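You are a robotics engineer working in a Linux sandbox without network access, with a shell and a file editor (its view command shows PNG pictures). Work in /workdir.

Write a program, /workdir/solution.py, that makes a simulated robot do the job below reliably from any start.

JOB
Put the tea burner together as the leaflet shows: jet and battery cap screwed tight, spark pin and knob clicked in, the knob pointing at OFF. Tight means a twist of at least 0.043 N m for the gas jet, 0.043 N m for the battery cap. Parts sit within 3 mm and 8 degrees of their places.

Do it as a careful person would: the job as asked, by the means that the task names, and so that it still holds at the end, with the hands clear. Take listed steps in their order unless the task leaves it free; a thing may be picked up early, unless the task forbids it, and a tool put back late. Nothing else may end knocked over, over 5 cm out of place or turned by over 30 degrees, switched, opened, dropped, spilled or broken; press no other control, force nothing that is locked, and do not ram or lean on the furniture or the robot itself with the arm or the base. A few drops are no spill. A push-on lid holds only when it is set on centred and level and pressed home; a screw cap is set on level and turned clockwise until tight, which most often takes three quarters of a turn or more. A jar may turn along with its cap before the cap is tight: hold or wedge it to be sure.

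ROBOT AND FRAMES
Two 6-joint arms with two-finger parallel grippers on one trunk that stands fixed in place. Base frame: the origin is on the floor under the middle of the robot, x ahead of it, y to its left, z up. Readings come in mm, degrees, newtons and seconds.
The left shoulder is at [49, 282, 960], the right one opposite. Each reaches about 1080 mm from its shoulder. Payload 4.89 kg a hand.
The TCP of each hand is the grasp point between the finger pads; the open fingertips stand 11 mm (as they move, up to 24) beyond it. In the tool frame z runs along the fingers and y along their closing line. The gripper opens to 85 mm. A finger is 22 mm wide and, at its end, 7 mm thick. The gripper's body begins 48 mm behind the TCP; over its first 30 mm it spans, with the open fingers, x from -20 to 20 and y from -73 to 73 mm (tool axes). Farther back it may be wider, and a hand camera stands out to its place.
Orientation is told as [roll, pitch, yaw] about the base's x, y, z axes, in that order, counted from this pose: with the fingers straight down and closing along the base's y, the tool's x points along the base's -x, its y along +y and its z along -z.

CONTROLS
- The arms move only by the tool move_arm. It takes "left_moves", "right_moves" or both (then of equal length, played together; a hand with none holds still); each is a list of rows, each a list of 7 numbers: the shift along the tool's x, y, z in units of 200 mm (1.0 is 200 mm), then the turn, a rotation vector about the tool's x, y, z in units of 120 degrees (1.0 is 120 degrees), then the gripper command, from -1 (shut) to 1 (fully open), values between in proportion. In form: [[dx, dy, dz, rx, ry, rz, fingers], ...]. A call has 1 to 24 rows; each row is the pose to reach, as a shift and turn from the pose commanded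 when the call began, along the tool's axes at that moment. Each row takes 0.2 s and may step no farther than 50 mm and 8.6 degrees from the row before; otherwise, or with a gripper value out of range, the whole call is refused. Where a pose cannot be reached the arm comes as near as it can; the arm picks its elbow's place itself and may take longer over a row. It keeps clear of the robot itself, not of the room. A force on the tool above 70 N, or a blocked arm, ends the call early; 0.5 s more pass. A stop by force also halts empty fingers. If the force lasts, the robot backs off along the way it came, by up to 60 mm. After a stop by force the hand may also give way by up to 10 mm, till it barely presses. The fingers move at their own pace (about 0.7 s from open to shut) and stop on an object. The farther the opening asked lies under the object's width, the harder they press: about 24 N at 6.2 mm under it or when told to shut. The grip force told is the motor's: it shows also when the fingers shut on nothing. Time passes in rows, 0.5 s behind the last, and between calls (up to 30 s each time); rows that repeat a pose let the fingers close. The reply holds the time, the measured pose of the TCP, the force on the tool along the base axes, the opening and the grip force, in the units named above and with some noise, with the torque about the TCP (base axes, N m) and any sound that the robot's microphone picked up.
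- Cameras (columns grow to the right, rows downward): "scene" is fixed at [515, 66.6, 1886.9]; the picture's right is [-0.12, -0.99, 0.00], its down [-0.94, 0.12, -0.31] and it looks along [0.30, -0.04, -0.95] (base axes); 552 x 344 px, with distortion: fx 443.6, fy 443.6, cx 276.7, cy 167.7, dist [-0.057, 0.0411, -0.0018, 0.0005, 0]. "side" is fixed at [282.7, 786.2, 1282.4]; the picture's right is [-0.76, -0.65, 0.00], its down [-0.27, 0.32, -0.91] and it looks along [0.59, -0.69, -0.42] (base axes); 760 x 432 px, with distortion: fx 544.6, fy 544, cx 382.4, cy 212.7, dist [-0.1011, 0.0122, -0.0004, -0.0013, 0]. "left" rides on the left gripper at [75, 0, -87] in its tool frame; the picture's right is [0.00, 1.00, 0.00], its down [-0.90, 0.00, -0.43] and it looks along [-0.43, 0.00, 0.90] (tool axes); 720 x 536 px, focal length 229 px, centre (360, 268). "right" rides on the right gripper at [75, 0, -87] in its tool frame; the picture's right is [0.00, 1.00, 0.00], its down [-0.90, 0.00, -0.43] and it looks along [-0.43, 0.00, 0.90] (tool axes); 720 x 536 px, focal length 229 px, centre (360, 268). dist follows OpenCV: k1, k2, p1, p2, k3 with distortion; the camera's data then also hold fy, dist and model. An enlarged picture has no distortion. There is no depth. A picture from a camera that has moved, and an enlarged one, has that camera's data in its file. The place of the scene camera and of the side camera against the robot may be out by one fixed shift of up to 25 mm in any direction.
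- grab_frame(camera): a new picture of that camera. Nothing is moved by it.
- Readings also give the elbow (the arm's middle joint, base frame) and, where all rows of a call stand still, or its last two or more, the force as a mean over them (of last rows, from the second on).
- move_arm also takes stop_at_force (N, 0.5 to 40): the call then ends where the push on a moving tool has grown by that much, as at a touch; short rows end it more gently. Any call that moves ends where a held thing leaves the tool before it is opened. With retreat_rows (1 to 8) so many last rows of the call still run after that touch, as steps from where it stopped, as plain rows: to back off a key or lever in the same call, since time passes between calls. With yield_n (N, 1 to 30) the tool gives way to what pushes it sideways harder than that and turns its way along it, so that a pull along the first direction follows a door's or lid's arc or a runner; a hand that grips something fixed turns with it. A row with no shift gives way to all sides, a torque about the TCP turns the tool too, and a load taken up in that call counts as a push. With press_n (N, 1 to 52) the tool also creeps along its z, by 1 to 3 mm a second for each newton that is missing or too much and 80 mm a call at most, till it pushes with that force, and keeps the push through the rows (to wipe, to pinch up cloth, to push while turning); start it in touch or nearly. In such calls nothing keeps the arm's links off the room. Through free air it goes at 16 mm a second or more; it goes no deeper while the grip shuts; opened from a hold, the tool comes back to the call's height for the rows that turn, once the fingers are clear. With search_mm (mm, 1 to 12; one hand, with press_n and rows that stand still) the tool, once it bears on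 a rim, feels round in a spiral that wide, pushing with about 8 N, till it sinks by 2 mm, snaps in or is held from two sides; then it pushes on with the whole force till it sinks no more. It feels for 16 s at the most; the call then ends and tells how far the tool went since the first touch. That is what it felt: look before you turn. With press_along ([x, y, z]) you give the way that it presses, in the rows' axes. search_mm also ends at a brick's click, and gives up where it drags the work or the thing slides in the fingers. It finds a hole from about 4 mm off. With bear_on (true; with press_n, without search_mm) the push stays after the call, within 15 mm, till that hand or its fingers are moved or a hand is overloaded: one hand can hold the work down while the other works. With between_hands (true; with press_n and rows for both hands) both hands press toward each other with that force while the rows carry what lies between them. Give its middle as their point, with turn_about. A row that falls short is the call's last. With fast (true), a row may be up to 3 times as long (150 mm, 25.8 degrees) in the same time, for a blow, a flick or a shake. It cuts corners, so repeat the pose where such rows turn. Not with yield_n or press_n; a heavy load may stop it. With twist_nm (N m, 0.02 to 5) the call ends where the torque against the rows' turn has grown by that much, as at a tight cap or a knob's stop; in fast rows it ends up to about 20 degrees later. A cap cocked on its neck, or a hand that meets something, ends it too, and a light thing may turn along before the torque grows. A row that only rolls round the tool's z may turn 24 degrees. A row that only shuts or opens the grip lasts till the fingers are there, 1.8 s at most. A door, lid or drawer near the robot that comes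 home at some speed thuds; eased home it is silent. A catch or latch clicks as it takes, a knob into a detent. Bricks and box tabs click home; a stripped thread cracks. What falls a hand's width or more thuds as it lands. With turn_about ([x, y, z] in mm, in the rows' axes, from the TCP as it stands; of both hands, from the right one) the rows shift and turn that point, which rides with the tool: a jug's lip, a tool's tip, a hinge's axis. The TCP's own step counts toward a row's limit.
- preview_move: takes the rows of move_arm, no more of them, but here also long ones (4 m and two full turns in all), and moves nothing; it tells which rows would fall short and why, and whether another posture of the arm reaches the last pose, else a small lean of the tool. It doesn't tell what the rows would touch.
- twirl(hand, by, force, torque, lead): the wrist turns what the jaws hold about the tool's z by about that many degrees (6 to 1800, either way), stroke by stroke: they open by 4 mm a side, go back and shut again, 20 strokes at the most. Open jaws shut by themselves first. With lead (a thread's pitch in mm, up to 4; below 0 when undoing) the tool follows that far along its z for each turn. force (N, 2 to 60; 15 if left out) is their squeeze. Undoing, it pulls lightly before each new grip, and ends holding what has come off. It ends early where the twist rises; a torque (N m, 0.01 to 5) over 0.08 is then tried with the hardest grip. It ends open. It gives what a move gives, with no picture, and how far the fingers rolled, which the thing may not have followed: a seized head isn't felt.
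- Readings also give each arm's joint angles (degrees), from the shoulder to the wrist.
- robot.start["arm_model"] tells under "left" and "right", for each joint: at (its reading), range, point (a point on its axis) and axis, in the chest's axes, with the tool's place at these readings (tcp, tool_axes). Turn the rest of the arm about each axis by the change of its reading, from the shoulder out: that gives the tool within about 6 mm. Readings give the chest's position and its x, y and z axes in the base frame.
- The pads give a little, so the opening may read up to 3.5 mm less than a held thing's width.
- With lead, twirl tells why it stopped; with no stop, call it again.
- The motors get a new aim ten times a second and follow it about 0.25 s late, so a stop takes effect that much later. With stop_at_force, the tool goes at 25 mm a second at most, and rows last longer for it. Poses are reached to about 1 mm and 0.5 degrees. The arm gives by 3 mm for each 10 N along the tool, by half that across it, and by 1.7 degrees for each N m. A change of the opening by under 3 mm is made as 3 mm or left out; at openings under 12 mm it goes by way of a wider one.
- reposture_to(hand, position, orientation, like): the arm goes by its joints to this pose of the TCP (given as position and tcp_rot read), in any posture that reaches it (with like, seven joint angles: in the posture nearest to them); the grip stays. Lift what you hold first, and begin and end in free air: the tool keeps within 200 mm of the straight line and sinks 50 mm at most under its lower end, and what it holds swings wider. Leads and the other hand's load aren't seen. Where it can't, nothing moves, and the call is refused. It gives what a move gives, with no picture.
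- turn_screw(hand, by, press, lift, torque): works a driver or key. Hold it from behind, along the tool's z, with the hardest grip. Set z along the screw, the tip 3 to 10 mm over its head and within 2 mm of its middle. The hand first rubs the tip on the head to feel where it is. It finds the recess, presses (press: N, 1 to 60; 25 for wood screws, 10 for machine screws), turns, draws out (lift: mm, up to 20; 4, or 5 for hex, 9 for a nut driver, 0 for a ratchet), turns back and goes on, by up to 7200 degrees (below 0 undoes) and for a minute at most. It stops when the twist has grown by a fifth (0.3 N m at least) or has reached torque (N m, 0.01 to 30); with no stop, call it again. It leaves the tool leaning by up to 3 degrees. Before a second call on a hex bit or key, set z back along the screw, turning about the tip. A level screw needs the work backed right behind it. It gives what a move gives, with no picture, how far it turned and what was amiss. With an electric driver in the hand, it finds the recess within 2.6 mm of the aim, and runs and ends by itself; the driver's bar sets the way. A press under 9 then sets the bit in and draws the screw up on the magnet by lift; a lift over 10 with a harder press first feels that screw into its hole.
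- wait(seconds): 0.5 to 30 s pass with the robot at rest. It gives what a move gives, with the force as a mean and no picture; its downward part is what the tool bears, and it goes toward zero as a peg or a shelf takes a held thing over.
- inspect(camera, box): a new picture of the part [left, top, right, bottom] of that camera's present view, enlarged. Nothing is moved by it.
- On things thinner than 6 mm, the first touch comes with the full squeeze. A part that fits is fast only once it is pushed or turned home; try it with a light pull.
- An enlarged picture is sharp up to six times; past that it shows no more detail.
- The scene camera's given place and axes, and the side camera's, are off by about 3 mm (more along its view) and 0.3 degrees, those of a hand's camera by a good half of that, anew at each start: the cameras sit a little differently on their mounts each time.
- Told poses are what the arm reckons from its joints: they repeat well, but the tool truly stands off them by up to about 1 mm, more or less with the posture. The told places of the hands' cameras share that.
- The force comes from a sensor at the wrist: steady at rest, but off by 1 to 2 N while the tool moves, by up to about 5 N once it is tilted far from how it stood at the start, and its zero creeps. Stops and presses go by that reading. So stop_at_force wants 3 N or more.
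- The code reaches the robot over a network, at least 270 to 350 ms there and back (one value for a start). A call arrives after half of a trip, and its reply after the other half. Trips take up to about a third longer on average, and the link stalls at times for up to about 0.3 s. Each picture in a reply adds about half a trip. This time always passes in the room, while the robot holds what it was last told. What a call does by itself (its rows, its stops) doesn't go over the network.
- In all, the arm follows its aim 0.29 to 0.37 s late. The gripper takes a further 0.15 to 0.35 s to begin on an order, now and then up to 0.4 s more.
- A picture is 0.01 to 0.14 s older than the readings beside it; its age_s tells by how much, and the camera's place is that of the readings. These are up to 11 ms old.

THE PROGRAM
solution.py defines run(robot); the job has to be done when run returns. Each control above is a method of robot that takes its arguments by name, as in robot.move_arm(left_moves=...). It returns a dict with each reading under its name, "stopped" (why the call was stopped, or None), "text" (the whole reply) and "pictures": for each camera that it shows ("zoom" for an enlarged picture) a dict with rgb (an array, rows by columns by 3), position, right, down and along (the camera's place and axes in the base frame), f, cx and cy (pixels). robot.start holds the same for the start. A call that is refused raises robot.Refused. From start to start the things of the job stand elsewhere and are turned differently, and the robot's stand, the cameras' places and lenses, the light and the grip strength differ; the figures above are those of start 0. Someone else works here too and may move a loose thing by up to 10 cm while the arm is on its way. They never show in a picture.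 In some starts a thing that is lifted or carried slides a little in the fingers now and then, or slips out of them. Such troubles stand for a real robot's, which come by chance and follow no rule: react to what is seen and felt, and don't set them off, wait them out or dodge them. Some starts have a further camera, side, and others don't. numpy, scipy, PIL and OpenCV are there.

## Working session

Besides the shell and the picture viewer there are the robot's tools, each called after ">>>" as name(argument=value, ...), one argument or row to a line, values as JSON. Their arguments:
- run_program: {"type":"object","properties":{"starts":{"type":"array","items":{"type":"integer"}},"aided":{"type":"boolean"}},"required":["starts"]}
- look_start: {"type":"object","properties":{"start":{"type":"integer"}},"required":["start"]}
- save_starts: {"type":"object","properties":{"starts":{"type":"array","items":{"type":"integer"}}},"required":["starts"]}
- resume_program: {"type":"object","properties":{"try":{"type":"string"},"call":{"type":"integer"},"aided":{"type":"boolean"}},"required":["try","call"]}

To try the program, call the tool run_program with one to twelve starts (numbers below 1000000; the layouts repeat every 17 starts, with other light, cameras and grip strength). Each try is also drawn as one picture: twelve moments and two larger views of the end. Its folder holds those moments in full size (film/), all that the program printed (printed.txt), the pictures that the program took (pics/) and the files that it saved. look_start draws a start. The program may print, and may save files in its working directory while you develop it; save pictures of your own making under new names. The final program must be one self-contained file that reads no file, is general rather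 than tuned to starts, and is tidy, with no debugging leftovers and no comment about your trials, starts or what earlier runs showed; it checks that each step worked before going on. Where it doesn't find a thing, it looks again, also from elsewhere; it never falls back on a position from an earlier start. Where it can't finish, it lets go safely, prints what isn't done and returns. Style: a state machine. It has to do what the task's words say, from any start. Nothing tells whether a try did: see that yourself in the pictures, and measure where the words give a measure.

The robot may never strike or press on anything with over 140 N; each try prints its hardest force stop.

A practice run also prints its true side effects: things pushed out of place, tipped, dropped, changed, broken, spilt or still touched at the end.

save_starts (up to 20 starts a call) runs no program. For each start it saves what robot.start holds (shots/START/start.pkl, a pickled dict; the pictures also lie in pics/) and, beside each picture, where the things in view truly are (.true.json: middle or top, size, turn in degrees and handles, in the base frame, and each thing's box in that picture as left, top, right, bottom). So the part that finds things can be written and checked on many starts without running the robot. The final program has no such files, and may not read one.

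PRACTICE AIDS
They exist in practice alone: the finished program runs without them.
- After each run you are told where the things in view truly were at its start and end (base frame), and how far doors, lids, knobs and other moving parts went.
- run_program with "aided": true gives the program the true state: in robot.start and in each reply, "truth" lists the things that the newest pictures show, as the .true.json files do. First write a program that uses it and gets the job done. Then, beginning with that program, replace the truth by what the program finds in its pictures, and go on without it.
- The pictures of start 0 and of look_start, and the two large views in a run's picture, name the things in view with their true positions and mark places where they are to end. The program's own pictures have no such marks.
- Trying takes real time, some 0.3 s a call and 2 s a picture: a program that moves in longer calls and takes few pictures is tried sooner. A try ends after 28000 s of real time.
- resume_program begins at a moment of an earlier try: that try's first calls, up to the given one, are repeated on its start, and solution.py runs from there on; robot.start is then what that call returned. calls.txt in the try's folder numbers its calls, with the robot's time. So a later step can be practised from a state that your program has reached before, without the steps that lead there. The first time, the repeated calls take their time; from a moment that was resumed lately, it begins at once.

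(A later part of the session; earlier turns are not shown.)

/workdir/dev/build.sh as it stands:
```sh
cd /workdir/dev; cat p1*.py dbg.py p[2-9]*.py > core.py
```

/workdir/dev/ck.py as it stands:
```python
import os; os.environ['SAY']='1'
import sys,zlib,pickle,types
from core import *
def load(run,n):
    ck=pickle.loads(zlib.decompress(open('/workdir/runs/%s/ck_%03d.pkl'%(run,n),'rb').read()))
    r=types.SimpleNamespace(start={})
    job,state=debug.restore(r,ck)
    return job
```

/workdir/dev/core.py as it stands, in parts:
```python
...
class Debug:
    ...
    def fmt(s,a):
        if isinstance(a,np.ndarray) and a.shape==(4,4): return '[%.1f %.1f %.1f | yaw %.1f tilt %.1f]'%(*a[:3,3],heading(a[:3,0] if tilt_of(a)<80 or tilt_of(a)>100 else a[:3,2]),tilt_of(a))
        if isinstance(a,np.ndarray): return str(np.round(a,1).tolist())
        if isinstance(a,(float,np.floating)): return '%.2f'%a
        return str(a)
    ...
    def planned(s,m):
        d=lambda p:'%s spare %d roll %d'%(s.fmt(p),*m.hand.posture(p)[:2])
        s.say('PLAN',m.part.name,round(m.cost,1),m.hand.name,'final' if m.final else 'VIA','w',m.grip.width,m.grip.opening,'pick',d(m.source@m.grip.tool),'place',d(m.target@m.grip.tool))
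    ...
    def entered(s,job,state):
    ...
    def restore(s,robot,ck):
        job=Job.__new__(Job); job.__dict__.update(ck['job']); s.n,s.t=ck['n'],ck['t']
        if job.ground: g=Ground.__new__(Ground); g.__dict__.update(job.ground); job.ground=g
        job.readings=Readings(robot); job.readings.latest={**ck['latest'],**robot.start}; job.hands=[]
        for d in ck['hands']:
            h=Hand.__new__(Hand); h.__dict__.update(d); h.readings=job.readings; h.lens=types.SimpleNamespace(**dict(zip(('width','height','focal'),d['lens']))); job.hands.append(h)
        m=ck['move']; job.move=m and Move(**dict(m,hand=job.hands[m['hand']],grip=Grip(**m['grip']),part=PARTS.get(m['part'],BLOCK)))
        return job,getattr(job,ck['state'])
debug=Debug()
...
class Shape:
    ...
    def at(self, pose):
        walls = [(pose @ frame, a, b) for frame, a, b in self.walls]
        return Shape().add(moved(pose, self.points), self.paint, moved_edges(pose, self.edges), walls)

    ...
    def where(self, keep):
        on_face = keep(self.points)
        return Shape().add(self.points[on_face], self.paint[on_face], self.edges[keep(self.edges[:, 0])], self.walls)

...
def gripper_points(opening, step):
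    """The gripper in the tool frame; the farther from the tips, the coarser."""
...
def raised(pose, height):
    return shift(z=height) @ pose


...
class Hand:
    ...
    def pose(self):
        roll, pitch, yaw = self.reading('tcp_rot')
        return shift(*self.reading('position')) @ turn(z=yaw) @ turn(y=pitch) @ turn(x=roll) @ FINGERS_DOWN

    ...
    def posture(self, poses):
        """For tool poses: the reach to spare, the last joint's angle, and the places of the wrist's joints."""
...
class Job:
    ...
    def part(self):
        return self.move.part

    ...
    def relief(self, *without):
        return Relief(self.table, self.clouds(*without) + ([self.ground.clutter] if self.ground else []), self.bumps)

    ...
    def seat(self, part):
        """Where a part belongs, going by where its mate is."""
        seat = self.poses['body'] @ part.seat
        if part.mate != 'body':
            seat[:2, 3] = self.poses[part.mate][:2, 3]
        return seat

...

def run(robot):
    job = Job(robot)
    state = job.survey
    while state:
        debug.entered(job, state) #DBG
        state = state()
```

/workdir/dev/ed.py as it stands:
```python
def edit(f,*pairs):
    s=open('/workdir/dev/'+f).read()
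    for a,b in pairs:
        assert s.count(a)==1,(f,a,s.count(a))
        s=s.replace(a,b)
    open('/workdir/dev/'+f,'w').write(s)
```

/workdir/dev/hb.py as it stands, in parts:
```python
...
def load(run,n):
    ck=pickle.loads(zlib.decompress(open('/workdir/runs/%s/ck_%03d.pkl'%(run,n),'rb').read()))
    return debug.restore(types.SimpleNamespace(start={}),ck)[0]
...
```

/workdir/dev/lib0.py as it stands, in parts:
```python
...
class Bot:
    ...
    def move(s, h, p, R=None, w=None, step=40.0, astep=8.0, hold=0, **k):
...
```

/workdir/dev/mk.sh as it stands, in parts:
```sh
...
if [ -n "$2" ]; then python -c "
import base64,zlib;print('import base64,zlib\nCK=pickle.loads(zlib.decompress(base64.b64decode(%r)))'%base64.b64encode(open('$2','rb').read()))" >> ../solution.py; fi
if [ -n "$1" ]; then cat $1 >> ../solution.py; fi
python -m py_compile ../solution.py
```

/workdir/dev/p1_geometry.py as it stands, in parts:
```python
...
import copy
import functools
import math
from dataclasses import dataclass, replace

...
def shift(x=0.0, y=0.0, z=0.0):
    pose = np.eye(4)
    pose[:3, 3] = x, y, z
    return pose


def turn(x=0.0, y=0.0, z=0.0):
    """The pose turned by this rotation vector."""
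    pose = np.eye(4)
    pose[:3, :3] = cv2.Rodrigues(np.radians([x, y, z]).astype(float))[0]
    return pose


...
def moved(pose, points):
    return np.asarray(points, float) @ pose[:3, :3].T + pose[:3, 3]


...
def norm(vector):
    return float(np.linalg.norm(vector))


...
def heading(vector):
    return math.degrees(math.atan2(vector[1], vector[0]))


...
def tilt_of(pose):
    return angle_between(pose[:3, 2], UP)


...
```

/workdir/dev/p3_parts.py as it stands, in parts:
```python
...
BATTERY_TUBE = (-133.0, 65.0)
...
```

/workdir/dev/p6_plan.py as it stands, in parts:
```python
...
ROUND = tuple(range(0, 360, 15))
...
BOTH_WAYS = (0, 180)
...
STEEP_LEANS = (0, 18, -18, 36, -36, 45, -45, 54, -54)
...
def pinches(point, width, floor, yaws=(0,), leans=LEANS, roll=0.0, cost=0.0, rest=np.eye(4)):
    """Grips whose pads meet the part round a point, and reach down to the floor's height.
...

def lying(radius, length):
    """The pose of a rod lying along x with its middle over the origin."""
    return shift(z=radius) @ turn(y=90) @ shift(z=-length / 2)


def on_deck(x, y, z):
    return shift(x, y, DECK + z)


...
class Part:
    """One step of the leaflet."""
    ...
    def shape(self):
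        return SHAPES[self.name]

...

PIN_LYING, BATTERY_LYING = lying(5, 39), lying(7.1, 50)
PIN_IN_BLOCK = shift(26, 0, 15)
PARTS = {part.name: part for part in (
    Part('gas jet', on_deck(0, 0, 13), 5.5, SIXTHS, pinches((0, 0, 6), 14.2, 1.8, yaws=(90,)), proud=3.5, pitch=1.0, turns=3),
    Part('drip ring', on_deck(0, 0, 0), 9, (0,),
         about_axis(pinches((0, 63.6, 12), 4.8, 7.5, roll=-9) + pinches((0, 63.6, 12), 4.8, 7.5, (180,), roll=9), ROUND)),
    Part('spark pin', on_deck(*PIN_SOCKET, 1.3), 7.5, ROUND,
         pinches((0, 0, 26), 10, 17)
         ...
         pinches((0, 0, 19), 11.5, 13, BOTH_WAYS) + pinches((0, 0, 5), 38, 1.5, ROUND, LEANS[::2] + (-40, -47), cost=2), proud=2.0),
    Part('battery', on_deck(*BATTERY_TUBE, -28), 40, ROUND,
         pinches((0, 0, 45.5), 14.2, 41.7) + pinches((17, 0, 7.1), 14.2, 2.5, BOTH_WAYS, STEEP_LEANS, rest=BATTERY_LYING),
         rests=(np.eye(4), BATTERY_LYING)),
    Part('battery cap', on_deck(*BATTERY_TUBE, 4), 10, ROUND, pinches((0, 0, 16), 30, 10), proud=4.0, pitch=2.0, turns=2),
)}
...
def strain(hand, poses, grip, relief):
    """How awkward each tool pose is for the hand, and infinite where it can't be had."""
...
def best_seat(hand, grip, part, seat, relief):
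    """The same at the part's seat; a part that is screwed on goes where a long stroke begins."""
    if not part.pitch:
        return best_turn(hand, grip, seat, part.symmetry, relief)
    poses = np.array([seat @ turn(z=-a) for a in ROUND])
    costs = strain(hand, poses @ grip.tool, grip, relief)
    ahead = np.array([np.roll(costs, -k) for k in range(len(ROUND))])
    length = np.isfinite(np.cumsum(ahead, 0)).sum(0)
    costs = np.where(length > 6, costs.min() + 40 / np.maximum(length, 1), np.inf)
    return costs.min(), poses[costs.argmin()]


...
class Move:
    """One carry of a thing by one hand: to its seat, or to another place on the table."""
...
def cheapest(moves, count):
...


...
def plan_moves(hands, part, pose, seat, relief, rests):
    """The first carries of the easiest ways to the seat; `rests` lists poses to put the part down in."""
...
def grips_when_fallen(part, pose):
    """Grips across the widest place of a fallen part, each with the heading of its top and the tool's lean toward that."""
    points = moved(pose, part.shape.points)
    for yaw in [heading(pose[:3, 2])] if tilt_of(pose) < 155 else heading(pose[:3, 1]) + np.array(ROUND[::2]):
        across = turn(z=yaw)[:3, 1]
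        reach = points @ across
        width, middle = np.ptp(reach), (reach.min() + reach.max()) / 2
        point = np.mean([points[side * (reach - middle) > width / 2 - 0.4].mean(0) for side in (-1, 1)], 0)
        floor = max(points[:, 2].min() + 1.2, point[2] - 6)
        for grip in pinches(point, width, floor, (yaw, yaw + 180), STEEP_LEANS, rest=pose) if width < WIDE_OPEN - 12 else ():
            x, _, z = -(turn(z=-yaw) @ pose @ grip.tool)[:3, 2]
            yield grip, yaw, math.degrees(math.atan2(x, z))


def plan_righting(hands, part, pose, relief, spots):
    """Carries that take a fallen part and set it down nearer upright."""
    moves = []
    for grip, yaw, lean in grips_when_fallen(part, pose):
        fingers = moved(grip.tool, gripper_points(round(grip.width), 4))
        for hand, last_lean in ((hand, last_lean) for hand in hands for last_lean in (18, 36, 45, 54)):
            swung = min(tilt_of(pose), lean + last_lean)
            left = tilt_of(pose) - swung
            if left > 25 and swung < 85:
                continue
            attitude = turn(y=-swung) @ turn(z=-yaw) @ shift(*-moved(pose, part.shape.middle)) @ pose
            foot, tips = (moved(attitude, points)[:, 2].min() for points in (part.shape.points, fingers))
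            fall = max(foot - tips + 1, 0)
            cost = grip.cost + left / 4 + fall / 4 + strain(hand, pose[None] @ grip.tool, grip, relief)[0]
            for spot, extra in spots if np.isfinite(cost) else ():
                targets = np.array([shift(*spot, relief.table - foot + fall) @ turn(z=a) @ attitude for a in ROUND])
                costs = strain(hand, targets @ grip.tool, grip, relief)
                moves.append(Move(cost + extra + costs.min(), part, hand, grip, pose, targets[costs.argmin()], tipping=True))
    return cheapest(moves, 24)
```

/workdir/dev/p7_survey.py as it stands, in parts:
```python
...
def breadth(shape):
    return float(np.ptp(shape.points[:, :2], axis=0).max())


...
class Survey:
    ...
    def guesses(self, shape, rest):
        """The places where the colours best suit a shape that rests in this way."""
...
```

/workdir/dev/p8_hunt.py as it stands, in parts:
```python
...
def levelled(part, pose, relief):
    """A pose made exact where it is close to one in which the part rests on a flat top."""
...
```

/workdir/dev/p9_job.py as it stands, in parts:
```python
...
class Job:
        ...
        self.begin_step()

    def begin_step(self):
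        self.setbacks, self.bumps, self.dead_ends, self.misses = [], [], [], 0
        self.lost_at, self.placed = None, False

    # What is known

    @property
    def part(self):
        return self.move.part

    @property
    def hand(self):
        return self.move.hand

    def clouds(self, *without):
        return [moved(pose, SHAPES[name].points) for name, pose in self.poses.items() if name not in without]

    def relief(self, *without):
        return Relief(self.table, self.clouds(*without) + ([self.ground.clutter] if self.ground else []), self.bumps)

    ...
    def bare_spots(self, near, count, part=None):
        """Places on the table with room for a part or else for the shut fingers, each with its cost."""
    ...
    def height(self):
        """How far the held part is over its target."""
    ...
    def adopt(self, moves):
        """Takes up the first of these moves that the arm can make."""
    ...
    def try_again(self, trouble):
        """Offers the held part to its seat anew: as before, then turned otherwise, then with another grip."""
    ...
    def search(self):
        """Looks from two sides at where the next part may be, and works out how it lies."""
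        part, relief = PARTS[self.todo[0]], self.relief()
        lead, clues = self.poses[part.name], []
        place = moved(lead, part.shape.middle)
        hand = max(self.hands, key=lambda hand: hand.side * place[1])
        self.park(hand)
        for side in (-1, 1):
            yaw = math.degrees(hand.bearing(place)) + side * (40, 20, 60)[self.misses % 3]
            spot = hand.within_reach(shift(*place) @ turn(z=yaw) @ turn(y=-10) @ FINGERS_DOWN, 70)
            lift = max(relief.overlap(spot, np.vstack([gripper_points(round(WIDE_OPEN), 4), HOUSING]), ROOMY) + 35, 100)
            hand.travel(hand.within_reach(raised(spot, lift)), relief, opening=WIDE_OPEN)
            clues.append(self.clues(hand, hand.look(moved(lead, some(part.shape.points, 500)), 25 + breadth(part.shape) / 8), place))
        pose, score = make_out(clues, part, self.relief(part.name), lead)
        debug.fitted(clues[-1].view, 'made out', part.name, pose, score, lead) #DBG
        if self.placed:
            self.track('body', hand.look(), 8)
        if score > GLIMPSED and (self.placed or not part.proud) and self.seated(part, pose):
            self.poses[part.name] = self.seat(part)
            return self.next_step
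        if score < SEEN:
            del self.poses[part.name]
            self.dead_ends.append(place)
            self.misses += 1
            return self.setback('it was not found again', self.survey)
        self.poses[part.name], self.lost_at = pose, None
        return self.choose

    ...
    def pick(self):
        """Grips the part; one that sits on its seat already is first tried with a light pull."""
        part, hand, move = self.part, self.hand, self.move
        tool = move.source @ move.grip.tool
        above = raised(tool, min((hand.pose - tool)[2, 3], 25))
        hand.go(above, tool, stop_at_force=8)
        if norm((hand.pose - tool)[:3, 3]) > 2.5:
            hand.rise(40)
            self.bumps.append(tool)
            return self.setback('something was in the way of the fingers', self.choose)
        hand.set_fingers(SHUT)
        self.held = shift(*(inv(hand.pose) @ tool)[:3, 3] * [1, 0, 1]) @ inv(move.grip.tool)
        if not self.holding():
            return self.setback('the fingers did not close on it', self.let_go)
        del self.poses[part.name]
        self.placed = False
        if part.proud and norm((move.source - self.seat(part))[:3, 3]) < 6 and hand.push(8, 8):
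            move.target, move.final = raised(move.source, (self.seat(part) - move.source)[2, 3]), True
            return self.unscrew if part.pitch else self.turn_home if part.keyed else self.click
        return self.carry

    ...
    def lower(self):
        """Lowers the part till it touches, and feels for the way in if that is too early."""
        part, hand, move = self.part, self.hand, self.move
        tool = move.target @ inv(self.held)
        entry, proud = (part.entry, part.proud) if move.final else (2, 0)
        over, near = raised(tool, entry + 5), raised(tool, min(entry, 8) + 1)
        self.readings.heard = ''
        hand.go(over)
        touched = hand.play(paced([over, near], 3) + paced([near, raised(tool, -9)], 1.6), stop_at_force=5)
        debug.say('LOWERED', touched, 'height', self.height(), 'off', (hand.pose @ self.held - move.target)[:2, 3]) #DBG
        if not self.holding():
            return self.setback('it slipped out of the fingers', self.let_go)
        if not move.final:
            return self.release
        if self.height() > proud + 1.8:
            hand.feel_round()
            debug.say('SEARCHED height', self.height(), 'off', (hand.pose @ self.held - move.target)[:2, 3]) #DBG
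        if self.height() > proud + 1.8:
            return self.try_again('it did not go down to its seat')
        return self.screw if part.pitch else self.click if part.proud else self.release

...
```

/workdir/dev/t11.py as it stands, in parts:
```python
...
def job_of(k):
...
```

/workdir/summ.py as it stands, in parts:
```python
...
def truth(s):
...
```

View /tmp/m.jpg

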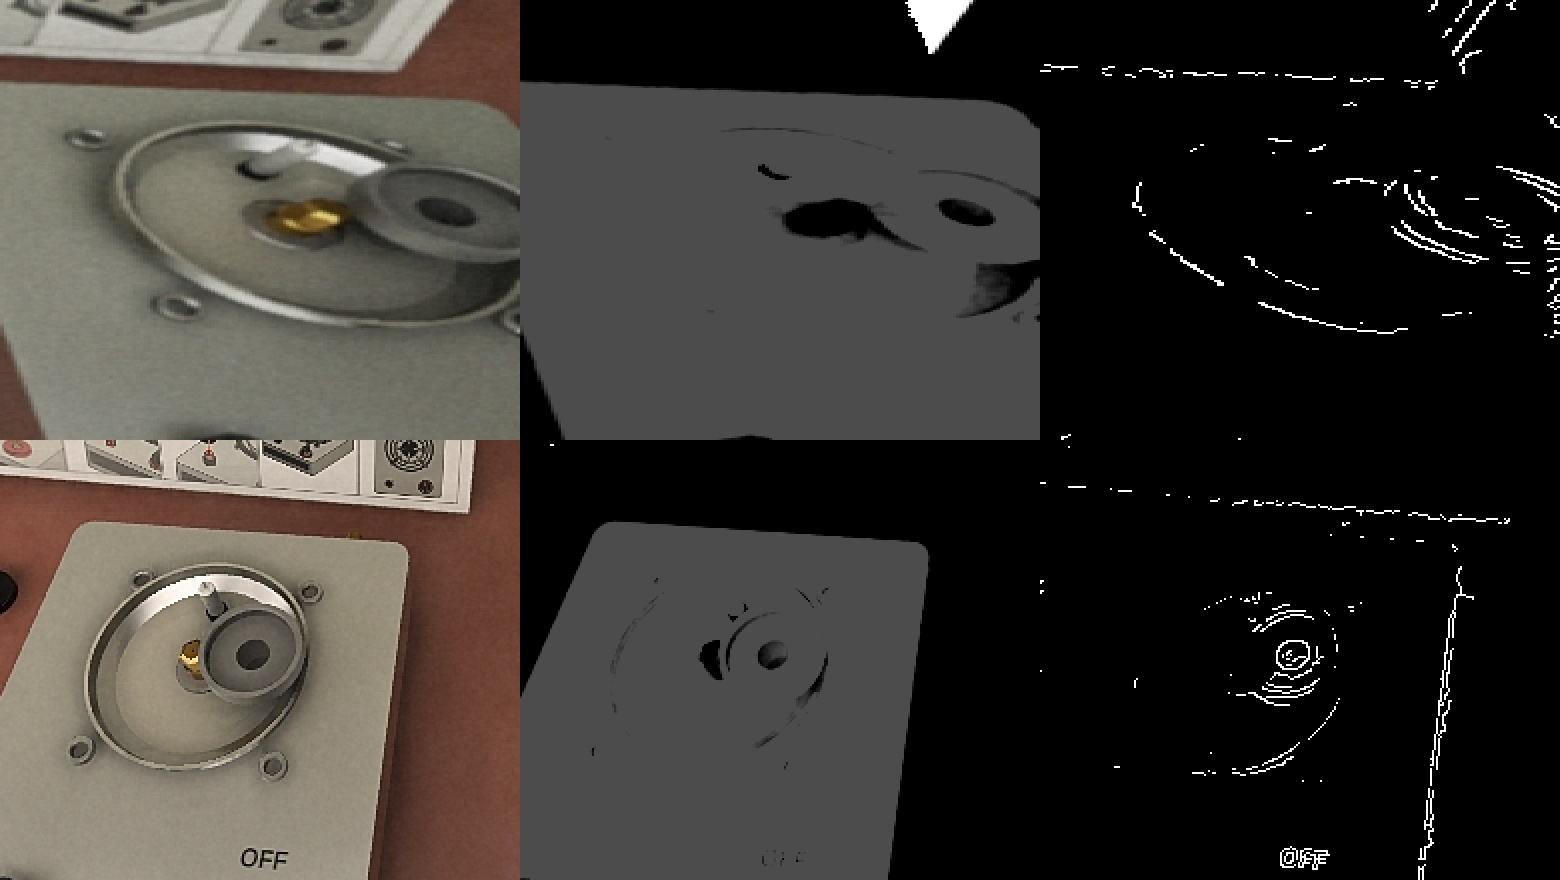

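```bash
cd /workdir/dev; python - <<'E'
from ed import edit
s=open('p6_plan.py').read()
s=s[:s.index('def plan_righting')]+'''def plan_righting(hands, part, pose, relief, spots):
    """Carries that take a fallen part and stand it up, or else lay it where that can be done next."""
    points, tilt, moves = part.shape.points, tilt_of(pose), []
    steady = 0.7 * heading([points[:, 2].mean(), np.ptp(points[points[:, 2] < 1, 0]) / 2])
    turns = np.array([turn(z=a) for a in ROUND])
    for (grip, yaw, lean), hand in itertools.product(grips_when_fallen(part, pose), hands):
        taking = grip.cost + strain(hand, pose[None] @ grip.tool, grip, relief)[0]
        fingers = moved(grip.tool, gripper_points(round(grip.width), 4))
        swings = {min(tilt, lean + last_lean) for last_lean in (18, 36, 45, 54)}
        swings = [swung for swung in swings if swung > min(tilt - steady, 85)] + [0.0] * (abs(lean) < 20)
        for swung in swings if np.isfinite(taking) else ():
            attitude = turn(y=-swung) @ turn(z=-yaw) @ shift(*-moved(pose, part.shape.middle)) @ pose
            foot, tips = (moved(attitude, cloud)[:, 2].min() for cloud in (points, fingers))
            fall = max(foot - tips + 1, 0)
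            targets = np.vstack([shift(*spot, relief.table - foot + fall) @ turns @ attitude for spot, _ in spots])
            costs = np.repeat([cost for _, cost in spots], len(turns)) + strain(hand, targets @ grip.tool, grip, relief)
            if tilt - swung > steady:
                steep = [grip for grip, _, lean in grips_when_fallen(part, attitude) if 40 < lean < 50 and not grip.cost]
                costs += np.min([strain(hand, targets @ grip.tool, grip, relief) for grip in steep] + [costs + np.inf], 0)
            cost = taking + costs.min() + (tilt - swung + fall) / 4
            moves.append(Move(cost, part, hand, grip, pose, targets[costs.argmin()], tipping=True))
    return cheapest(moves, 24)


'''
open('p6_plan.py','w').write(s)
edit('p1_geometry.py',("import functools\n","import functools\nimport itertools\n"))
edit('p3_parts.py',
("""    Part('battery', on_deck(*BATTERY_TUBE, -28), 40, ROUND,
         pinches((0, 0, 45.5), 14.2, 41.7) + pinches((17, 0, 7.1), 14.2, 2.5, BOTH_WAYS, STEEP_LEANS, rest=BATTERY_LYING),
         rests=(np.eye(4), BATTERY_LYING)),
""","""    Part('battery', on_deck(*BATTERY_TUBE, -28), 40, ROUND, pinches((0, 0, 45.5), 14.2, 41.7)),
"""),
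("PIN_LYING, BATTERY_LYING = lying(5, 39), lying(7.1, 50)","PIN_LYING = lying(5, 39)"))
E
grep -n "rests\|BATTERY_LYING" p*.py | cut -c1-170; python - <<'E'
import sys; sys.path.insert(0,'/workdir')
from summ import truth
print([ (k,truth(k)['battery']['tilt']) for k in range(17) if 'battery' in truth(k)])
E
```

```text
p6_plan.py:65:    rests: tuple = (np.eye(4),)  # how it may lie on the table
p6_plan.py:78:PIN_LYING, BATTERY_LYING = lying(5, 39), lying(7.1, 50)
p6_plan.py:89:         proud=7.0, rests=(PIN_LYING,)),
p6_plan.py:100:         pinches((0, 0, 45.5), 14.2, 41.7) + pinches((17, 0, 7.1), 14.2, 2.5, BOTH_WAYS, STEEP_LEANS, rest=BATTERY_LYING),
p6_plan.py:101:         rests=(np.eye(4), BATTERY_LYING)),
p6_plan.py:234:    """Whether the move's grip could take the part as it rests."""
p6_plan.py:238:def plan_moves(hands, part, pose, seat, relief, rests):
p6_plan.py:239:    """The first carries of the easiest ways to the seat; `rests` lists poses to put the part down in."""
p6_plan.py:242:    places = cheapest((place for place in ways_to_take(hands, part, seat, relief) if rests and from_above(place, rests[0][0])), 16)
p6_plan.py:244:    for rest, cost in rests if picks and places and best > picks[0].cost + places[0].cost + REGRIP_COST - 2 else ():
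p7_survey.py:150:        """The places where the colours best suit a shape that rests in this way."""
p7_survey.py:166:        guesses = [guess for rest in (PARTS[name].rests if name in PARTS else [np.eye(4)]) for guess in self.guesses(shape, rest)]
p8_hunt.py:121:    """A pose made exact where it is close to one in which the part rests on a flat top."""
p8_hunt.py:123:    for rest in (np.eye(4), *part.rests):
p9_job.py:90:            room = self.relief(part.name).room(spots) - max(breadth(part.shape.at(rest)) for rest in part.rests) / 2
p9_job.py:101:    def rests(self, part, near):
p9_job.py:103:        rest = part.rests[-1] if tilt_of(near) > 45 else np.eye(4)
p9_job.py:262:        if self.adopt(plan_moves(self.hands, part, pose, self.seat(part), relief, self.rests(part, pose))):
p9_job.py:264:        fallen = tilt_of(pose) > 45 and all(tilt_of(rest) < 45 for rest in part.rests)
p9_job.py:353:        moves = [to_rest(move, rest, relief, cost) for rest, cost in self.rests(self.part, move.source)]
[(0, 0), (1, 0), (2, 0), (3, 0), (4, 0), (5, 0), (6, 0), (7, 0), (8, 0), (9, 0), (10, 0), (11, 0), (12, 0), (13, 0), (14, 0), (15, 0), (16, 0)]Traceback (most recent call last):
  File "<stdin>", line 30, in <module>
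  File "/workdir/dev/ed.py", line 4, in edit
    assert s.count(a)==1,(f,a,s.count(a))
           ^^^^^^^^^^^^^
AssertionError: ('p3_parts.py', "    Part('battery', on_deck(*BATTERY_TUBE, -28), 40, ROUND,\n         pinches((0, 0, 45.5), 14.2, 41.7) + pinches((17, 0, 7.1), 14.2, 2.5, BOTH_WAYS, STEEP_LEANS, rest=BATTERY_LYING),\n         rests=(np.eye(4), BATTERY_LYING)),\n", 0)
```

```bash
cd /workdir/dev; grep -c itertools p1_geometry.py; python - <<'E'
from ed import edit
edit('p6_plan.py',
("""    Part('battery', on_deck(*BATTERY_TUBE, -28), 40, ROUND,
         pinches((0, 0, 45.5), 14.2, 41.7) + pinches((17, 0, 7.1), 14.2, 2.5, BOTH_WAYS, STEEP_LEANS, rest=BATTERY_LYING),
         rests=(np.eye(4), BATTERY_LYING)),
""","""    Part('battery', on_deck(*BATTERY_TUBE, -28), 40, ROUND, pinches((0, 0, 45.5), 14.2, 41.7)),
"""),
("PIN_LYING, BATTERY_LYING = lying(5, 39), lying(7.1, 50)","PIN_LYING = shift(z=5) @ turn(y=90) @ shift(z=-19.5)"),
('''def lying(radius, length):
    """The pose of a rod lying along x with its middle over the origin."""
    return shift(z=radius) @ turn(y=90) @ shift(z=-length / 2)


''',''),
("""    rests: tuple = (np.eye(4),)  # how it may lie on the table
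""","""    lies: bool = False          # whether it rests on its side, as the spark pin does
"""),
("proud=7.0, rests=(PIN_LYING,)),","proud=7.0, lies=True),"),
('''    @property
    def keyed(self):''','''    @property
    def rest(self):
        return PIN_LYING if self.lies else np.eye(4)

    @property
    def keyed(self):'''))
edit('p7_survey.py',
("""        guesses = [guess for rest in (PARTS[name].rests if name in PARTS else [np.eye(4)]) for guess in self.guesses(shape, rest)]
""","""        guesses = list(self.guesses(shape, PARTS[name].rest if name in PARTS else np.eye(4)))
"""))
edit('p8_hunt.py',("for rest in (np.eye(4), *part.rests):","for rest in (np.eye(4), part.rest):"))
edit('p9_job.py',
("max(breadth(part.shape.at(rest)) for rest in part.rests) / 2","breadth(part.shape.at(part.rest)) / 2"),
("""        rest = part.rests[-1] if tilt_of(near) > 45 else np.eye(4)
""","""        rest = part.rest if tilt_of(near) > 45 else np.eye(4)
"""),
("""        fallen = tilt_of(pose) > 45 and all(tilt_of(rest) < 45 for rest in part.rests)
        if fallen and self.adopt(plan_righting(self.hands, part, pose, relief, list(self.bare_spots(pose, 3, part)))):
""","""        spots = list(self.bare_spots(pose, 5, part))
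        if spots and tilt_of(pose) > 10 and not part.lies and self.adopt(plan_righting(self.hands, part, pose, relief, spots)):
"""),
("""        self.poses[part.name], self.lost_at = pose, None
""","""        self.poses[part.name], self.lost_at = pose, moved(pose, part.shape.middle)
"""),
("""        self.placed = False
        if part.proud and""","""        if part.name == self.todo[0]:
            self.lost_at, self.placed = None, False
        if part.proud and"""),
("""        if self.height() > proud + 1.8:
            return self.try_again('it did not go down to its seat')
""","""        if not touched or self.height() > proud + 1.8 or norm((hand.pose @ self.held - move.target)[:2, 3]) > 8:
            return self.try_again('it did not go down to its seat')
"""))
E
sh build.sh; cat > u1.py <<'E'
from ck import *
import time
for run,n in (('024_start36',28),('024_start36',76),('024_start38',354),('024_start38',368),('024_start46',338)):
    job=load(run,n); part=PARTS[job.todo[0]]; relief=job.relief(part.name); pose=levelled(part,job.poses[part.name],relief)
    print(run,n,part.name,debug.fmt(pose))
    t=time.time(); M=plan_righting(job.hands,part,pose,relief,list(job.bare_spots(pose,5,part))); print(len(M),time.time()-t)
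    for m in M[:1]: debug.planned(m); print(debug.fmt(m.target))
for p in PARTS.values():
    points=p.shape.points; print(p.name,round(0.7 * heading([points[:, 2].mean(), np.ptp(points[points[:, 2] < 1, 0]) / 2])),end='; ')
E
python u1.py; grep -h "LOWERED False" ../runs/02[1-4]*/log.txt | head; grep -h "SEARCHED" ../runs/02[0-3]*/log.txt | head -20
```

```text
1
024_start36 28 gas jet [654.4 -144.1 746.9 | yaw 35.8 tilt 89.3]
24 2.5365355014801025
 28  94.3 PLAN gas jet 13.60 right VIA w 16.40 32.40 pick [662.8 -138.0 767.8 | yaw -144.2 tilt 162.0] spare 182 roll -19 place [666.3 -143.7 767.2 | yaw -165.0 tilt 144.0] spare 385 roll -2
[676.8 -140.9 746.5 | yaw -100.3 tilt 35.3]
024_start36 76 gas jet [867.2 99.3 816.9 | yaw -9.3 tilt 87.0]
8 0.6277933120727539
 76 272.8 PLAN gas jet 29.10 left VIA w 16.40 32.40 pick [872.1 98.5 835.8 | yaw 170.7 tilt 180.0] spare 44 roll -3 place [779.5 340.5 765.8 | yaw 135.0 tilt 180.0] spare 203 roll 49
[775.9 344.1 746.9 | yaw -45.0 tilt 87.0]
024_start38 354 battery cap [844.5 105.1 765.0 | yaw -63.3 tilt 175.6]
24 63.33130145072937
354 906.3 PLAN battery cap 38.70 left VIA w 31.31 47.31 pick [839.3 109.3 773.7 | yaw 146.7 tilt 144.0] spare 211 roll 20 place [840.1 320.7 764.0 | yaw -90.0 tilt 126.0] spare 135 roll -62
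[840.7 312.0 757.4 | yaw -93.6 tilt 92.5]
024_start38 368 battery cap [899.7 150.5 755.1 | yaw -89.2 tilt 88.8]
16 1.0334701538085938
368 944.4 PLAN battery cap 14.50 left VIA w 30.00 46.00 pick [900.0 134.3 775.3 | yaw 90.8 tilt 162.0] spare 9 roll 73 place [892.1 153.7 770.3 | yaw 120.0 tilt 135.0] spare 160 roll 52
[897.4 144.5 746.6 | yaw 35.3 tilt 25.8]
024_start46 338 battery [674.0 -3.4 746.9 | yaw -176.7 tilt 90.0]
24 2.7587504386901855
338 921.2 PLAN battery 11.60 left VIA w 14.19 30.19 pick [641.7 -5.2 767.4 | yaw -176.7 tilt 144.0] spare 298 roll -29 place [700.5 240.0 772.2 | yaw 180.0 tilt 126.0] spare 30 roll -1
[680.0 240.0 739.8 | yaw 110.8 tilt 0.0]
gas jet 36; drip ring 58; spark pin 4; burner cup 25; flame ring 49; burner cap 47; pan support 45; trivet 53; knob collar 56; gas knob 40; battery 11; battery cap 35;  59 210.3 LOWERED False height -7.79 off [0.4, 0.2]
198 428.3 SEARCHED height 1.43 off [1.6, -0.4]
173 364.8 SEARCHED height -0.07 off [4.2, -0.3]
190 405.5 SEARCHED height 2.31 off [4.4, 0.5]
195 422.9 SEARCHED height -0.48 off [5.2, 0.2]
212 463.4 SEARCHED height -0.41 off [4.6, -0.2]
229 505.0 SEARCHED height 2.87 off [4.9, 0.1]
235 521.8 SEARCHED height -0.38 off [6.8, 0.5]
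252 561.5 SEARCHED height 0.24 off [5.1, -0.6]
269 602.7 SEARCHED height 0.72 off [5.6, 0.6]
286 643.5 SEARCHED height -0.12 off [5.4, -0.0]
303 683.3 SEARCHED height -0.11 off [5.1, -0.6]
320 723.5 SEARCHED height 6.54 off [2.5, 1.7]
360 796.9 SEARCHED height 1.58 off [1.3, 0.1]
177 374.5 SEARCHED height 0.79 off [0.9, -1.4]
175 402.4 SEARCHED height 1.12 off [1.3, 1.0]
164 371.6 SEARCHED height 1.19 off [0.2, -0.6]
192 410.2 SEARCHED height -0.37 off [-0.3, -0.1]
176 375.7 SEARCHED height 1.62 off [1.0, 0.6]
223 549.5 SEARCHED height 2.87 off [1.1, 0.9]
194 419.1 SEARCHED height 1.46 off [0.9, -0.3]
```

```bash
cd /workdir/dev; python - <<'E'
s=open('p6_plan.py').read()
s=s[:s.index('def plan_righting')]+'''def plan_righting(hands, part, pose, relief, spots):
    """Carries that take a fallen part and stand it up, or else lay it where that can be done next."""
    points, tilt, moves = part.shape.points, tilt_of(pose), []
    steady = 0.65 * heading([points[:, 2].mean(), np.ptp(points[points[:, 2] < 1, 0]) / 2])
    places = np.array([shift(*spot, relief.table) @ turn(z=a) for spot, _ in spots for a in ROUND])
    prices = np.repeat([cost for _, cost in spots], len(ROUND))
    steep = pinches((0, 0, 8), 30, 2, (0,), (45,)) + pinches((0, 0, 8), 30, 2, (180,), (-45,))
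    afterwards = np.min([strain(hand, places @ grip.tool, grip, relief) for hand in hands for grip in steep], 0)
    for (grip, yaw, lean), hand in itertools.product(grips_when_fallen(part, pose), hands):
        taking = grip.cost + strain(hand, pose[None] @ grip.tool, grip, relief)[0]
        fingers = moved(grip.tool, gripper_points(round(grip.width), 4))
        swings = {min(tilt, lean + last_lean) for last_lean in (18, 36, 45, 54)}
        swings = [swung for swung in swings if swung > min(tilt - steady, 85)] + [0.0] * (abs(lean) < 20)
        for swung in swings if np.isfinite(taking) else ():
            attitude = turn(y=-swung) @ turn(z=-yaw) @ shift(*-moved(pose, part.shape.middle)) @ pose
            foot, tips = (moved(attitude, cloud)[:, 2].min() for cloud in (points, fingers))
            fall = max(foot - tips + 1, 0)
            targets = places @ raised(attitude, fall - foot)
            costs = prices + strain(hand, targets @ grip.tool, grip, relief) + (afterwards if tilt - swung > steady else 0)
            cost = taking + costs.min() + (tilt - swung + fall) / 3
            moves.append(Move(cost, part, hand, grip, pose, targets[costs.argmin()], tipping=True))
    return cheapest(moves, 24)


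'''
s=s.replace("np.array(ROUND[::2]):","np.array(ROUND[::3]):")
open('p6_plan.py','w').write(s)
E
sh build.sh; python u1.py | grep -v "^gas jet"
```

```text
024_start36 28 gas jet [654.4 -144.1 746.9 | yaw 35.8 tilt 89.3]
24 1.2666921615600586
 28  94.3 PLAN gas jet 17.70 right VIA w 16.40 32.40 pick [662.8 -138.0 767.8 | yaw -144.2 tilt 162.0] spare 182 roll -19 place [664.1 -144.3 766.0 | yaw -165.0 tilt 135.0] spare 399 roll -2
[677.5 -140.7 747.2 | yaw -102.4 tilt 26.3]
024_start36 76 gas jet [867.2 99.3 816.9 | yaw -9.3 tilt 87.0]
8 0.4295957088470459
 76 272.8 PLAN gas jet 36.30 left VIA w 16.40 32.40 pick [872.1 98.5 835.8 | yaw 170.7 tilt 180.0] spare 44 roll -3 place [779.5 340.5 765.8 | yaw 135.0 tilt 180.0] spare 203 roll 49
[775.9 344.1 746.9 | yaw -45.0 tilt 87.0]
024_start38 354 battery cap [844.5 105.1 765.0 | yaw -63.3 tilt 175.6]
24 3.108611583709717
354 906.3 PLAN battery cap 45.40 left VIA w 31.23 47.23 pick [848.1 114.0 772.6 | yaw 71.7 tilt 135.0] spare 69 roll 114 place [840.1 320.7 764.0 | yaw -90.0 tilt 126.0] spare 135 roll -62
[840.7 311.7 755.8 | yaw -171.6 tilt 78.2]
024_start38 368 battery cap [899.7 150.5 755.1 | yaw -89.2 tilt 88.8]
12 0.5148773193359375
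368 944.4 PLAN battery cap 16.60 left VIA w 30.00 46.00 pick [900.0 134.3 775.3 | yaw 90.8 tilt 162.0] spare 9 roll 73 place [892.1 153.7 770.3 | yaw 120.0 tilt 135.0] spare 160 roll 52
[897.4 144.5 746.6 | yaw 35.3 tilt 25.8]
024_start46 338 battery [674.0 -3.4 746.9 | yaw -176.7 tilt 90.0]
24 2.0449962615966797
338 921.2 PLAN battery 11.60 left VIA w 14.19 30.19 pick [641.7 -5.2 767.4 | yaw -176.7 tilt 144.0] spare 298 roll -29 place [700.5 240.0 772.2 | yaw 180.0 tilt 126.0] spare 30 roll -1
[680.0 240.0 739.8 | yaw 110.8 tilt 0.0]
```

```bash
cd /workdir/dev; cat > mr.sh <<'E'
# mr.sh STEPS run:call ...   (resume build holding several checkpoints)
cd /workdir/dev; sh build.sh; cat core.py > ../solution.py; steps=$1; shift
python - $steps "$@" >> ../solution.py <<'P'
import sys,base64
L=[base64.b64encode(open('/workdir/runs/%s/ck_%03d.pkl'%(a.split(':')[0],int(a.split(':')[1])),'rb').read()) for a in sys.argv[2:]]
print('import base64,zlib\nCKS=[pickle.loads(zlib.decompress(base64.b64decode(b))) for b in %r]'%L)
print('''
def run(robot):
    key=lambda c:sum(norm(np.subtract(c['latest'][h+'_position'],robot.start[h+'_position'])) for h in('left','right'))
    job,state=debug.restore(robot,min(CKS,key=key)); n=len(job.done)+%s
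    while state and len(job.done)<n:
        debug.entered(job,state); state=state()
    print('done',job.done[-1:],debug.sb)
'''%sys.argv[1])
P
python -m py_compile ../solution.py
E
sh mr.sh 1 024_start36:28 024_start36:76 024_start38:354 024_start46:338 024_start40:152; ls -la ../solution.py
```

```text
-rw-r--r-- 1 agent agent 168220 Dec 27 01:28 ../solution.py
```

>>> resume_program(
  try="024_start36",
  call=28,
  aided=true,
)

```text
start 36: the program ran to its end; ended at 258 s after 69 calls; force stops 0; side effects: none; picture: runs/025_start36/film.png
truly, at the start (base frame, mm): tea burner body middle [838.0, 50.0, 785.0], turned -90.0 degrees; drip ring middle [1001.0, -291.0, 748.0], turned 156.0 degrees; burner cup middle [902.0, -140.0, 756.0], turned -32.0 degrees; flame ring middle [796.0, -133.0, 748.0], turned -128.0 degrees; burner cap middle [737.0, -301.0, 746.0], turned 66.0 degrees; pan support middle [902.0, 448.0, 772.0], turned -177.0 degrees; tea pan trivet middle [697.0, 433.0, 750.0], turned -171.0 degrees; knob collar middle [1000.0, -119.0, 744.0], turned 45.0 degrees; battery middle [667.0, 80.0, 765.0], turned -176.0 degrees; gas jet middle [667.0, -122.0, 746.0], turned -8.0 degrees; spark pin middle [667.0, 160.0, 745.0], turned 138.0 degrees; gas knob middle [952.0, 211.0, 753.0], turned -92.0 degrees; battery cap middle [885.0, 260.0, 752.0], turned 108.0 degrees; parts block middle [725.0, 230.0, 751.0], turned -90.0 degrees
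truly, at the end (base frame, mm): tea burner body middle [837.0, 50.0, 785.0], turned -90.0 degrees; drip ring middle [1001.0, -291.0, 748.0], turned 156.0 degrees; burner cup middle [902.0, -140.0, 756.0], turned -32.0 degrees; flame ring middle [796.0, -133.0, 748.0], turned -128.0 degrees; burner cap middle [737.0, -301.0, 746.0], turned 66.0 degrees; pan support middle [902.0, 448.0, 772.0], turned -177.0 degrees; tea pan trivet middle [697.0, 433.0, 750.0], turned -171.0 degrees; knob collar middle [1000.0, -119.0, 744.0], turned 45.0 degrees; battery middle [667.0, 80.0, 765.0], turned -176.0 degrees; gas jet middle [860.0, 50.0, 829.0], turned -61.0 degrees; spark pin middle [667.0, 160.0, 745.0], turned 138.0 degrees; gas knob middle [952.0, 211.0, 753.0], turned -92.0 degrees; battery cap middle [885.0, 260.0, 752.0], turned 108.0 degrees; parts block middle [725.0, 230.0, 751.0], turned -90.0 degrees; leaflet middle [1173.0, 91.0, 873.0], turned -89.0 degrees
done ['gas jet'] ['54 jet: did not come tig', '55 jet: had to be unscre', '61 jet: did not come tig', '62 jet: had to be unscre']
```

```bash
cd /workdir/dev; python lg.py 025_start36 | cut -c1-190
```

```text
29 PLAN gas jet 17.70 right VIA w 16.40 32.40 pick [662.8 -138.0 767.8 y -144.2 t 162.0] spare 182 roll -19 place [664.1 -144.3 766.0 y -165.0 t 135.0] spare 399 roll -2
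31 SEEN gas jet [653.4 -144.4 746.9 y 35.2 t 89.3] 0.80 moved [-0.9 -0.3 0.0] turn [0.0 -0.0 -0.6]
36 LOWERED True height -1.14 off [0.1 0.1]
38 SETBACK gas jet it had to be gripped anew -> search
42 MADE OUT gas jet [676.5 -144.0 739.8 y -33.3 t 0.0] 0.78 moved [-1.0 -3.3 -7.5] turn [21.7 -17.7 70.4]
44 PLAN gas jet 5.90 left final w 14.20 30.20 pick [675.5 -142.0 767.3 y 116.7 t 174.0] spare 116 roll 30 place [857.8 49.8 850.3 y -60.1 t 174.0] spare 14 roll -137
46 SEEN gas jet [676.7 -143.0 739.8 y -34.2 t 0.0] 0.84 moved [0.1 1.0 0.0] turn [-0.0 -0.0 -0.9]
51 HELD gas jet [856.4 51.7 840.9 y 29.6 t 1.7] 0.96 moved [0.1 -0.0 0.2] turn [-0.5 -1.2 0.0]
52 WIDE body [859.8 49.9 739.9 y -0.1 t 0.0] 0.59 moved [3.1 -1.9 0.1] turn [0.0 0.0 -0.1]
52 MATE body [860.1 50.1 739.7 y -0.3 t 0.0] 0.82 moved [0.4 0.3 -0.1] turn [0.0 0.0 -0.2]
54 LOWERED True height 3.00 off [0.3 0.5]
54 SWEEP -10 10
54 TIGHT gas jet False 0.00 3.00
54 SETBACK gas jet it did not come tight -> unscrew
54 SWEEP -10 10
55 SETBACK gas jet it had to be unscrewed -> carry
57 HELD gas jet [859.0 49.7 840.3 y 29.7 t 1.5] 0.94 moved [0.2 -0.2 0.2] turn [-0.9 -1.0 0.0]
58 WIDE body [860.0 50.0 739.8 y -0.1 t 0.0] 0.57 moved [-0.1 -0.2 -0.0] turn [0.0 0.0 0.3]
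58 MATE body [860.5 50.1 739.6 y -0.3 t 0.0] 0.82 moved [0.5 0.2 -0.2] turn [0.0 0.0 -0.2]
60 LOWERED True height 9.88 off [-1.4 1.3]
61 > l 3 {press_n: 8 search_mm: 4 } [861.0 49.3 852.9] [0.3 -7.6 119.6] F [0.5 -0.3 2.9] T [-0.07 0.05 0.0] w 13.90 32.00 left hand out of reach approached as far as the arm can: row 3 (row 
61 SEARCHED height 2.87 off [-0.8 1.4]
61 SWEEP -10 10
61 TIGHT gas jet False 0.00 2.87
61 SETBACK gas jet it did not come tight -> unscrew
61 SWEEP -10 10
62 SETBACK gas jet it had to be unscrewed -> aim
63 PLAN gas jet 5.80 left final w 14.20 30.20 pick [675.0 -140.6 767.0 y 115.6 t 171.6] spare 128 roll 32 place [861.0 47.2 850.0 y -90.5 t 171.6] spare 11 roll -108
65 HELD gas jet [859.7 49.4 840.7 y 0.1 t 1.2] 0.92 moved [-0.1 -1.3 0.2] turn [-0.8 0.7 0.2]
66 WIDE body [859.4 50.3 739.7 y -0.0 t 0.0] 0.56 moved [-1.1 0.2 -0.0] turn [0.0 0.0 0.3]
66 MATE body [859.9 50.4 739.5 y -0.2 t 0.0] 0.71 moved [0.4 0.1 -0.3] turn [0.0 0.0 -0.2]
68 LOWERED True height 3.74 off [0.2 0.1]
68 SWEEP -10 235
70 STROKE False angle 234.93 turned 234.93 height 2.83
76 STROKE False angle 235.24 turned 475.24 height 1.44
82 STROKE False angle 234.76 turned 714.76 height 1.03
88 STROKE False angle 234.93 turned 954.93 height -0.46
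93 STROKE True angle 112.59 turned 1072.59 height 0.15
94 STROKE True angle 120.51 turned 1080.51 height 0.15
94 TIGHT gas jet True 1080.51 0.15
97 CHECK gas jet [859.4 51.3 823.1 y -120.7 t 1.6] 0.88 moved [-0.4 0.9 0.3] turn [0.8 1.4 0.0]
```

```bash
cd /workdir/dev; cat t12.py | head -30; grep -h "PLAN gas jet\|PLAN battery cap" ../runs/02[0-4]*/log.txt | grep final | sed 's/.*PLAN//; s/pick.*place//' | sort | uniq | awk '{print $1,$2,$3,$4,"t",$(NF-4),"sp",$(NF-2),"roll",$NF}' | sort -k8 -n | head -24 | tr '\n' ';'; grep -h SWEEP ../runs/02[0-4]*/log.txt | awk '{print $4,$5}' | sort | uniq -c | tr '\n' ';'
```

```text
from t11 import *
debug.say=lambda *a:None
FLIP={4,5,6,11,14}
def offline(k,flip):
    job=job_of(k); job.park=lambda *a:None
    for h in job.hands: h.can_follow=lambda p:True
    t=truth(k)['spark pin']
    if t['tilt']>45: job.poses['spark pin']=shift(*t['centre'][:2],740)@turn(z=t['yaw']+(flip if k%17 in FLIP else 0))@PIN_LYING
    return job
if __name__=='__main__':
  for k in map(int,sys.argv[1:]):
   for flip in (90,-90) if k in FLIP else (0,):
    job=offline(k,flip); print('layout',k,flip)
    while job.todo:
        n=job.todo[0]
        for _ in range(5):
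            t=time.time(); job.setbacks=[]; s=job.choose()
            if s==job.make_room: s=s()
            m=job.move if s==job.approach else None
            dd=lambda p:'%2d/%3d/%4d'%(180-tilt_of(p),*m.hand.posture(p)[:2])
            if not m or not m.final or n in('spark pin',) or max(180-tilt_of(p@m.grip.tool) for p in (m.source,m.target))>26:
              print('  %-12s'%n,*(m.part.name[:5],round(m.cost),m.hand.name[0],'F' if m.final else 'via',m.grip.width,m.grip.opening,dd(m.source@m.grip.tool),dd(m.target@m.grip.tool)) if m else ['NONE'],'%.0fs'%(time.time()-t))
            if not m: job.poses[n]=job.seat(PARTS[n]); break
            job.poses[m.part.name]=m.target; job.block_shift+=(m.target-m.source)[:3,3]*(m.part is BLOCK)
            if m.final: break
        job.done.append(job.todo.pop(0))
        if len(job.done)==3 and flip<0: break
gas jet 6.40 right t 174.0] sp 12 roll -109;gas jet 4.40 left t 156.9] sp 13 roll -102;gas jet 7.50 right t 174.0] sp 14 roll -90;gas jet 7.70 right t 168.0] sp 15 roll -84;gas jet 7.80 right t 168.0] sp 17 roll -88;gas jet 9.60 left t 162.0] sp 17 roll -62;gas jet 7.10 right t 174.0] sp 18 roll -79;battery cap 3.50 left t 174.0] sp 20 roll -151;gas jet 6.20 right t 180.0] sp 21 roll -152;gas jet 5.90 right t 180.0] sp 24 roll -161;gas jet 5.80 right t 180.0] sp 26 roll -161;gas jet 8.20 right t 155.0] sp 36 roll -83;gas jet 5.70 left t 180.0] sp 38 roll -150;gas jet 5.90 left t 180.0] sp 38 roll -150;gas jet 5.10 right t 180.0] sp 43 roll -162;gas jet 5.10 right t 180.0] sp 47 roll -154;gas jet 5.10 right t 180.0] sp 47 roll -155;gas jet 5.10 right t 180.0] sp 48 roll -154;gas jet 5.30 right t 174.0] sp 51 roll -154;gas jet 5.20 right t 180.0] sp 60 roll -158;battery cap 2.80 left t 174.0] sp 62 roll -155;gas jet 5.20 right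 t 180.0] sp 62 roll -150;battery cap 2.60 left t 180.0] sp 69 roll -158;battery cap 2.80 left t 180.0] sp 72 roll -160;      4 -10 10;      1 -10 135;      2 -10 150;      2 -10 155;      1 -10 165;      1 -10 190;      1 -10 200;      3 -10 310;     17 -10 315;
```

```bash
cd /workdir/dev; python - <<'E'
from ed import edit
edit('p6_plan.py',
("""    costs = np.where(length > 6, costs.min() + 40 / np.maximum(length, 1), np.inf)
""","""    stretched = np.maximum(30 - hand.posture(poses @ grip.tool)[0], 0)
    costs = np.where(length > 6, costs.min() + 40 / np.maximum(length, 1) + stretched / 8, np.inf)
"""))
E
sh build.sh; cat > u3.py <<'E'
from t11 import *
debug.say=lambda *a:None
for k in range(17):
    job=job_of(k); part=PARTS['gas jet']; pose=job.poses[part.name]
    M=plan_moves(job.hands,part,pose,job.seat(part),job.relief(part.name),job.rests(part,pose)); m=M[0]
    dd=lambda p:'%2d/%3d/%4d'%(180-tilt_of(p),*m.hand.posture(p)[:2])
    print(k,round(m.cost,1),m.hand.name[0],'F' if m.final else 'via',dd(m.source@m.grip.tool),dd(m.target@m.grip.tool),end=' | ')
E
python u3.py; sh mr.sh 1 024_start36:28 024_start36:76 024_start38:354 024_start46:338 024_start40:152
```

```text
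0 10.1 l F 18/ 74/  -2 18/ 35/ -47 | 1 3.6 r F  6/344/ -27  6/ 49/-154 | 2 5.6 l F  0/112/   5  0/ 34/-151 | 3 10.1 l F 18/105/ -44 18/ 35/ -46 | 4 8.4 r F  6/161/ 104  6/ 27/ -60 | 5 8.0 r F  6/288/  21  6/ 30/ -49 | 6 5.1 r F  0/333/  20  0/ 42/-162 | 7 10.2 r F 18/226/ -67 18/ 29/ -59 | 8 6.9 r F  6/352/ -20  6/ 29/ -79 | 9 8.2 r F 12/303/  11 12/ 28/ -69 | 10 5.2 r F  0/306/   5  0/ 61/-150 | 11 5.1 r F  0/232/  -4  0/ 47/-155 | 12 6.3 r F  0/299/  26  0/ 25/-161 | 13 8.5 l F 25/279/   2 25/ 44/ -49 | 14 5.2 r F  0/297/ -25  0/ 59/-158 | 15 7.2 r F  6/294/ -25  6/ 33/ -64 | 16 8.9 r F 12/234/ -80 12/ 30/ -65 | 
```

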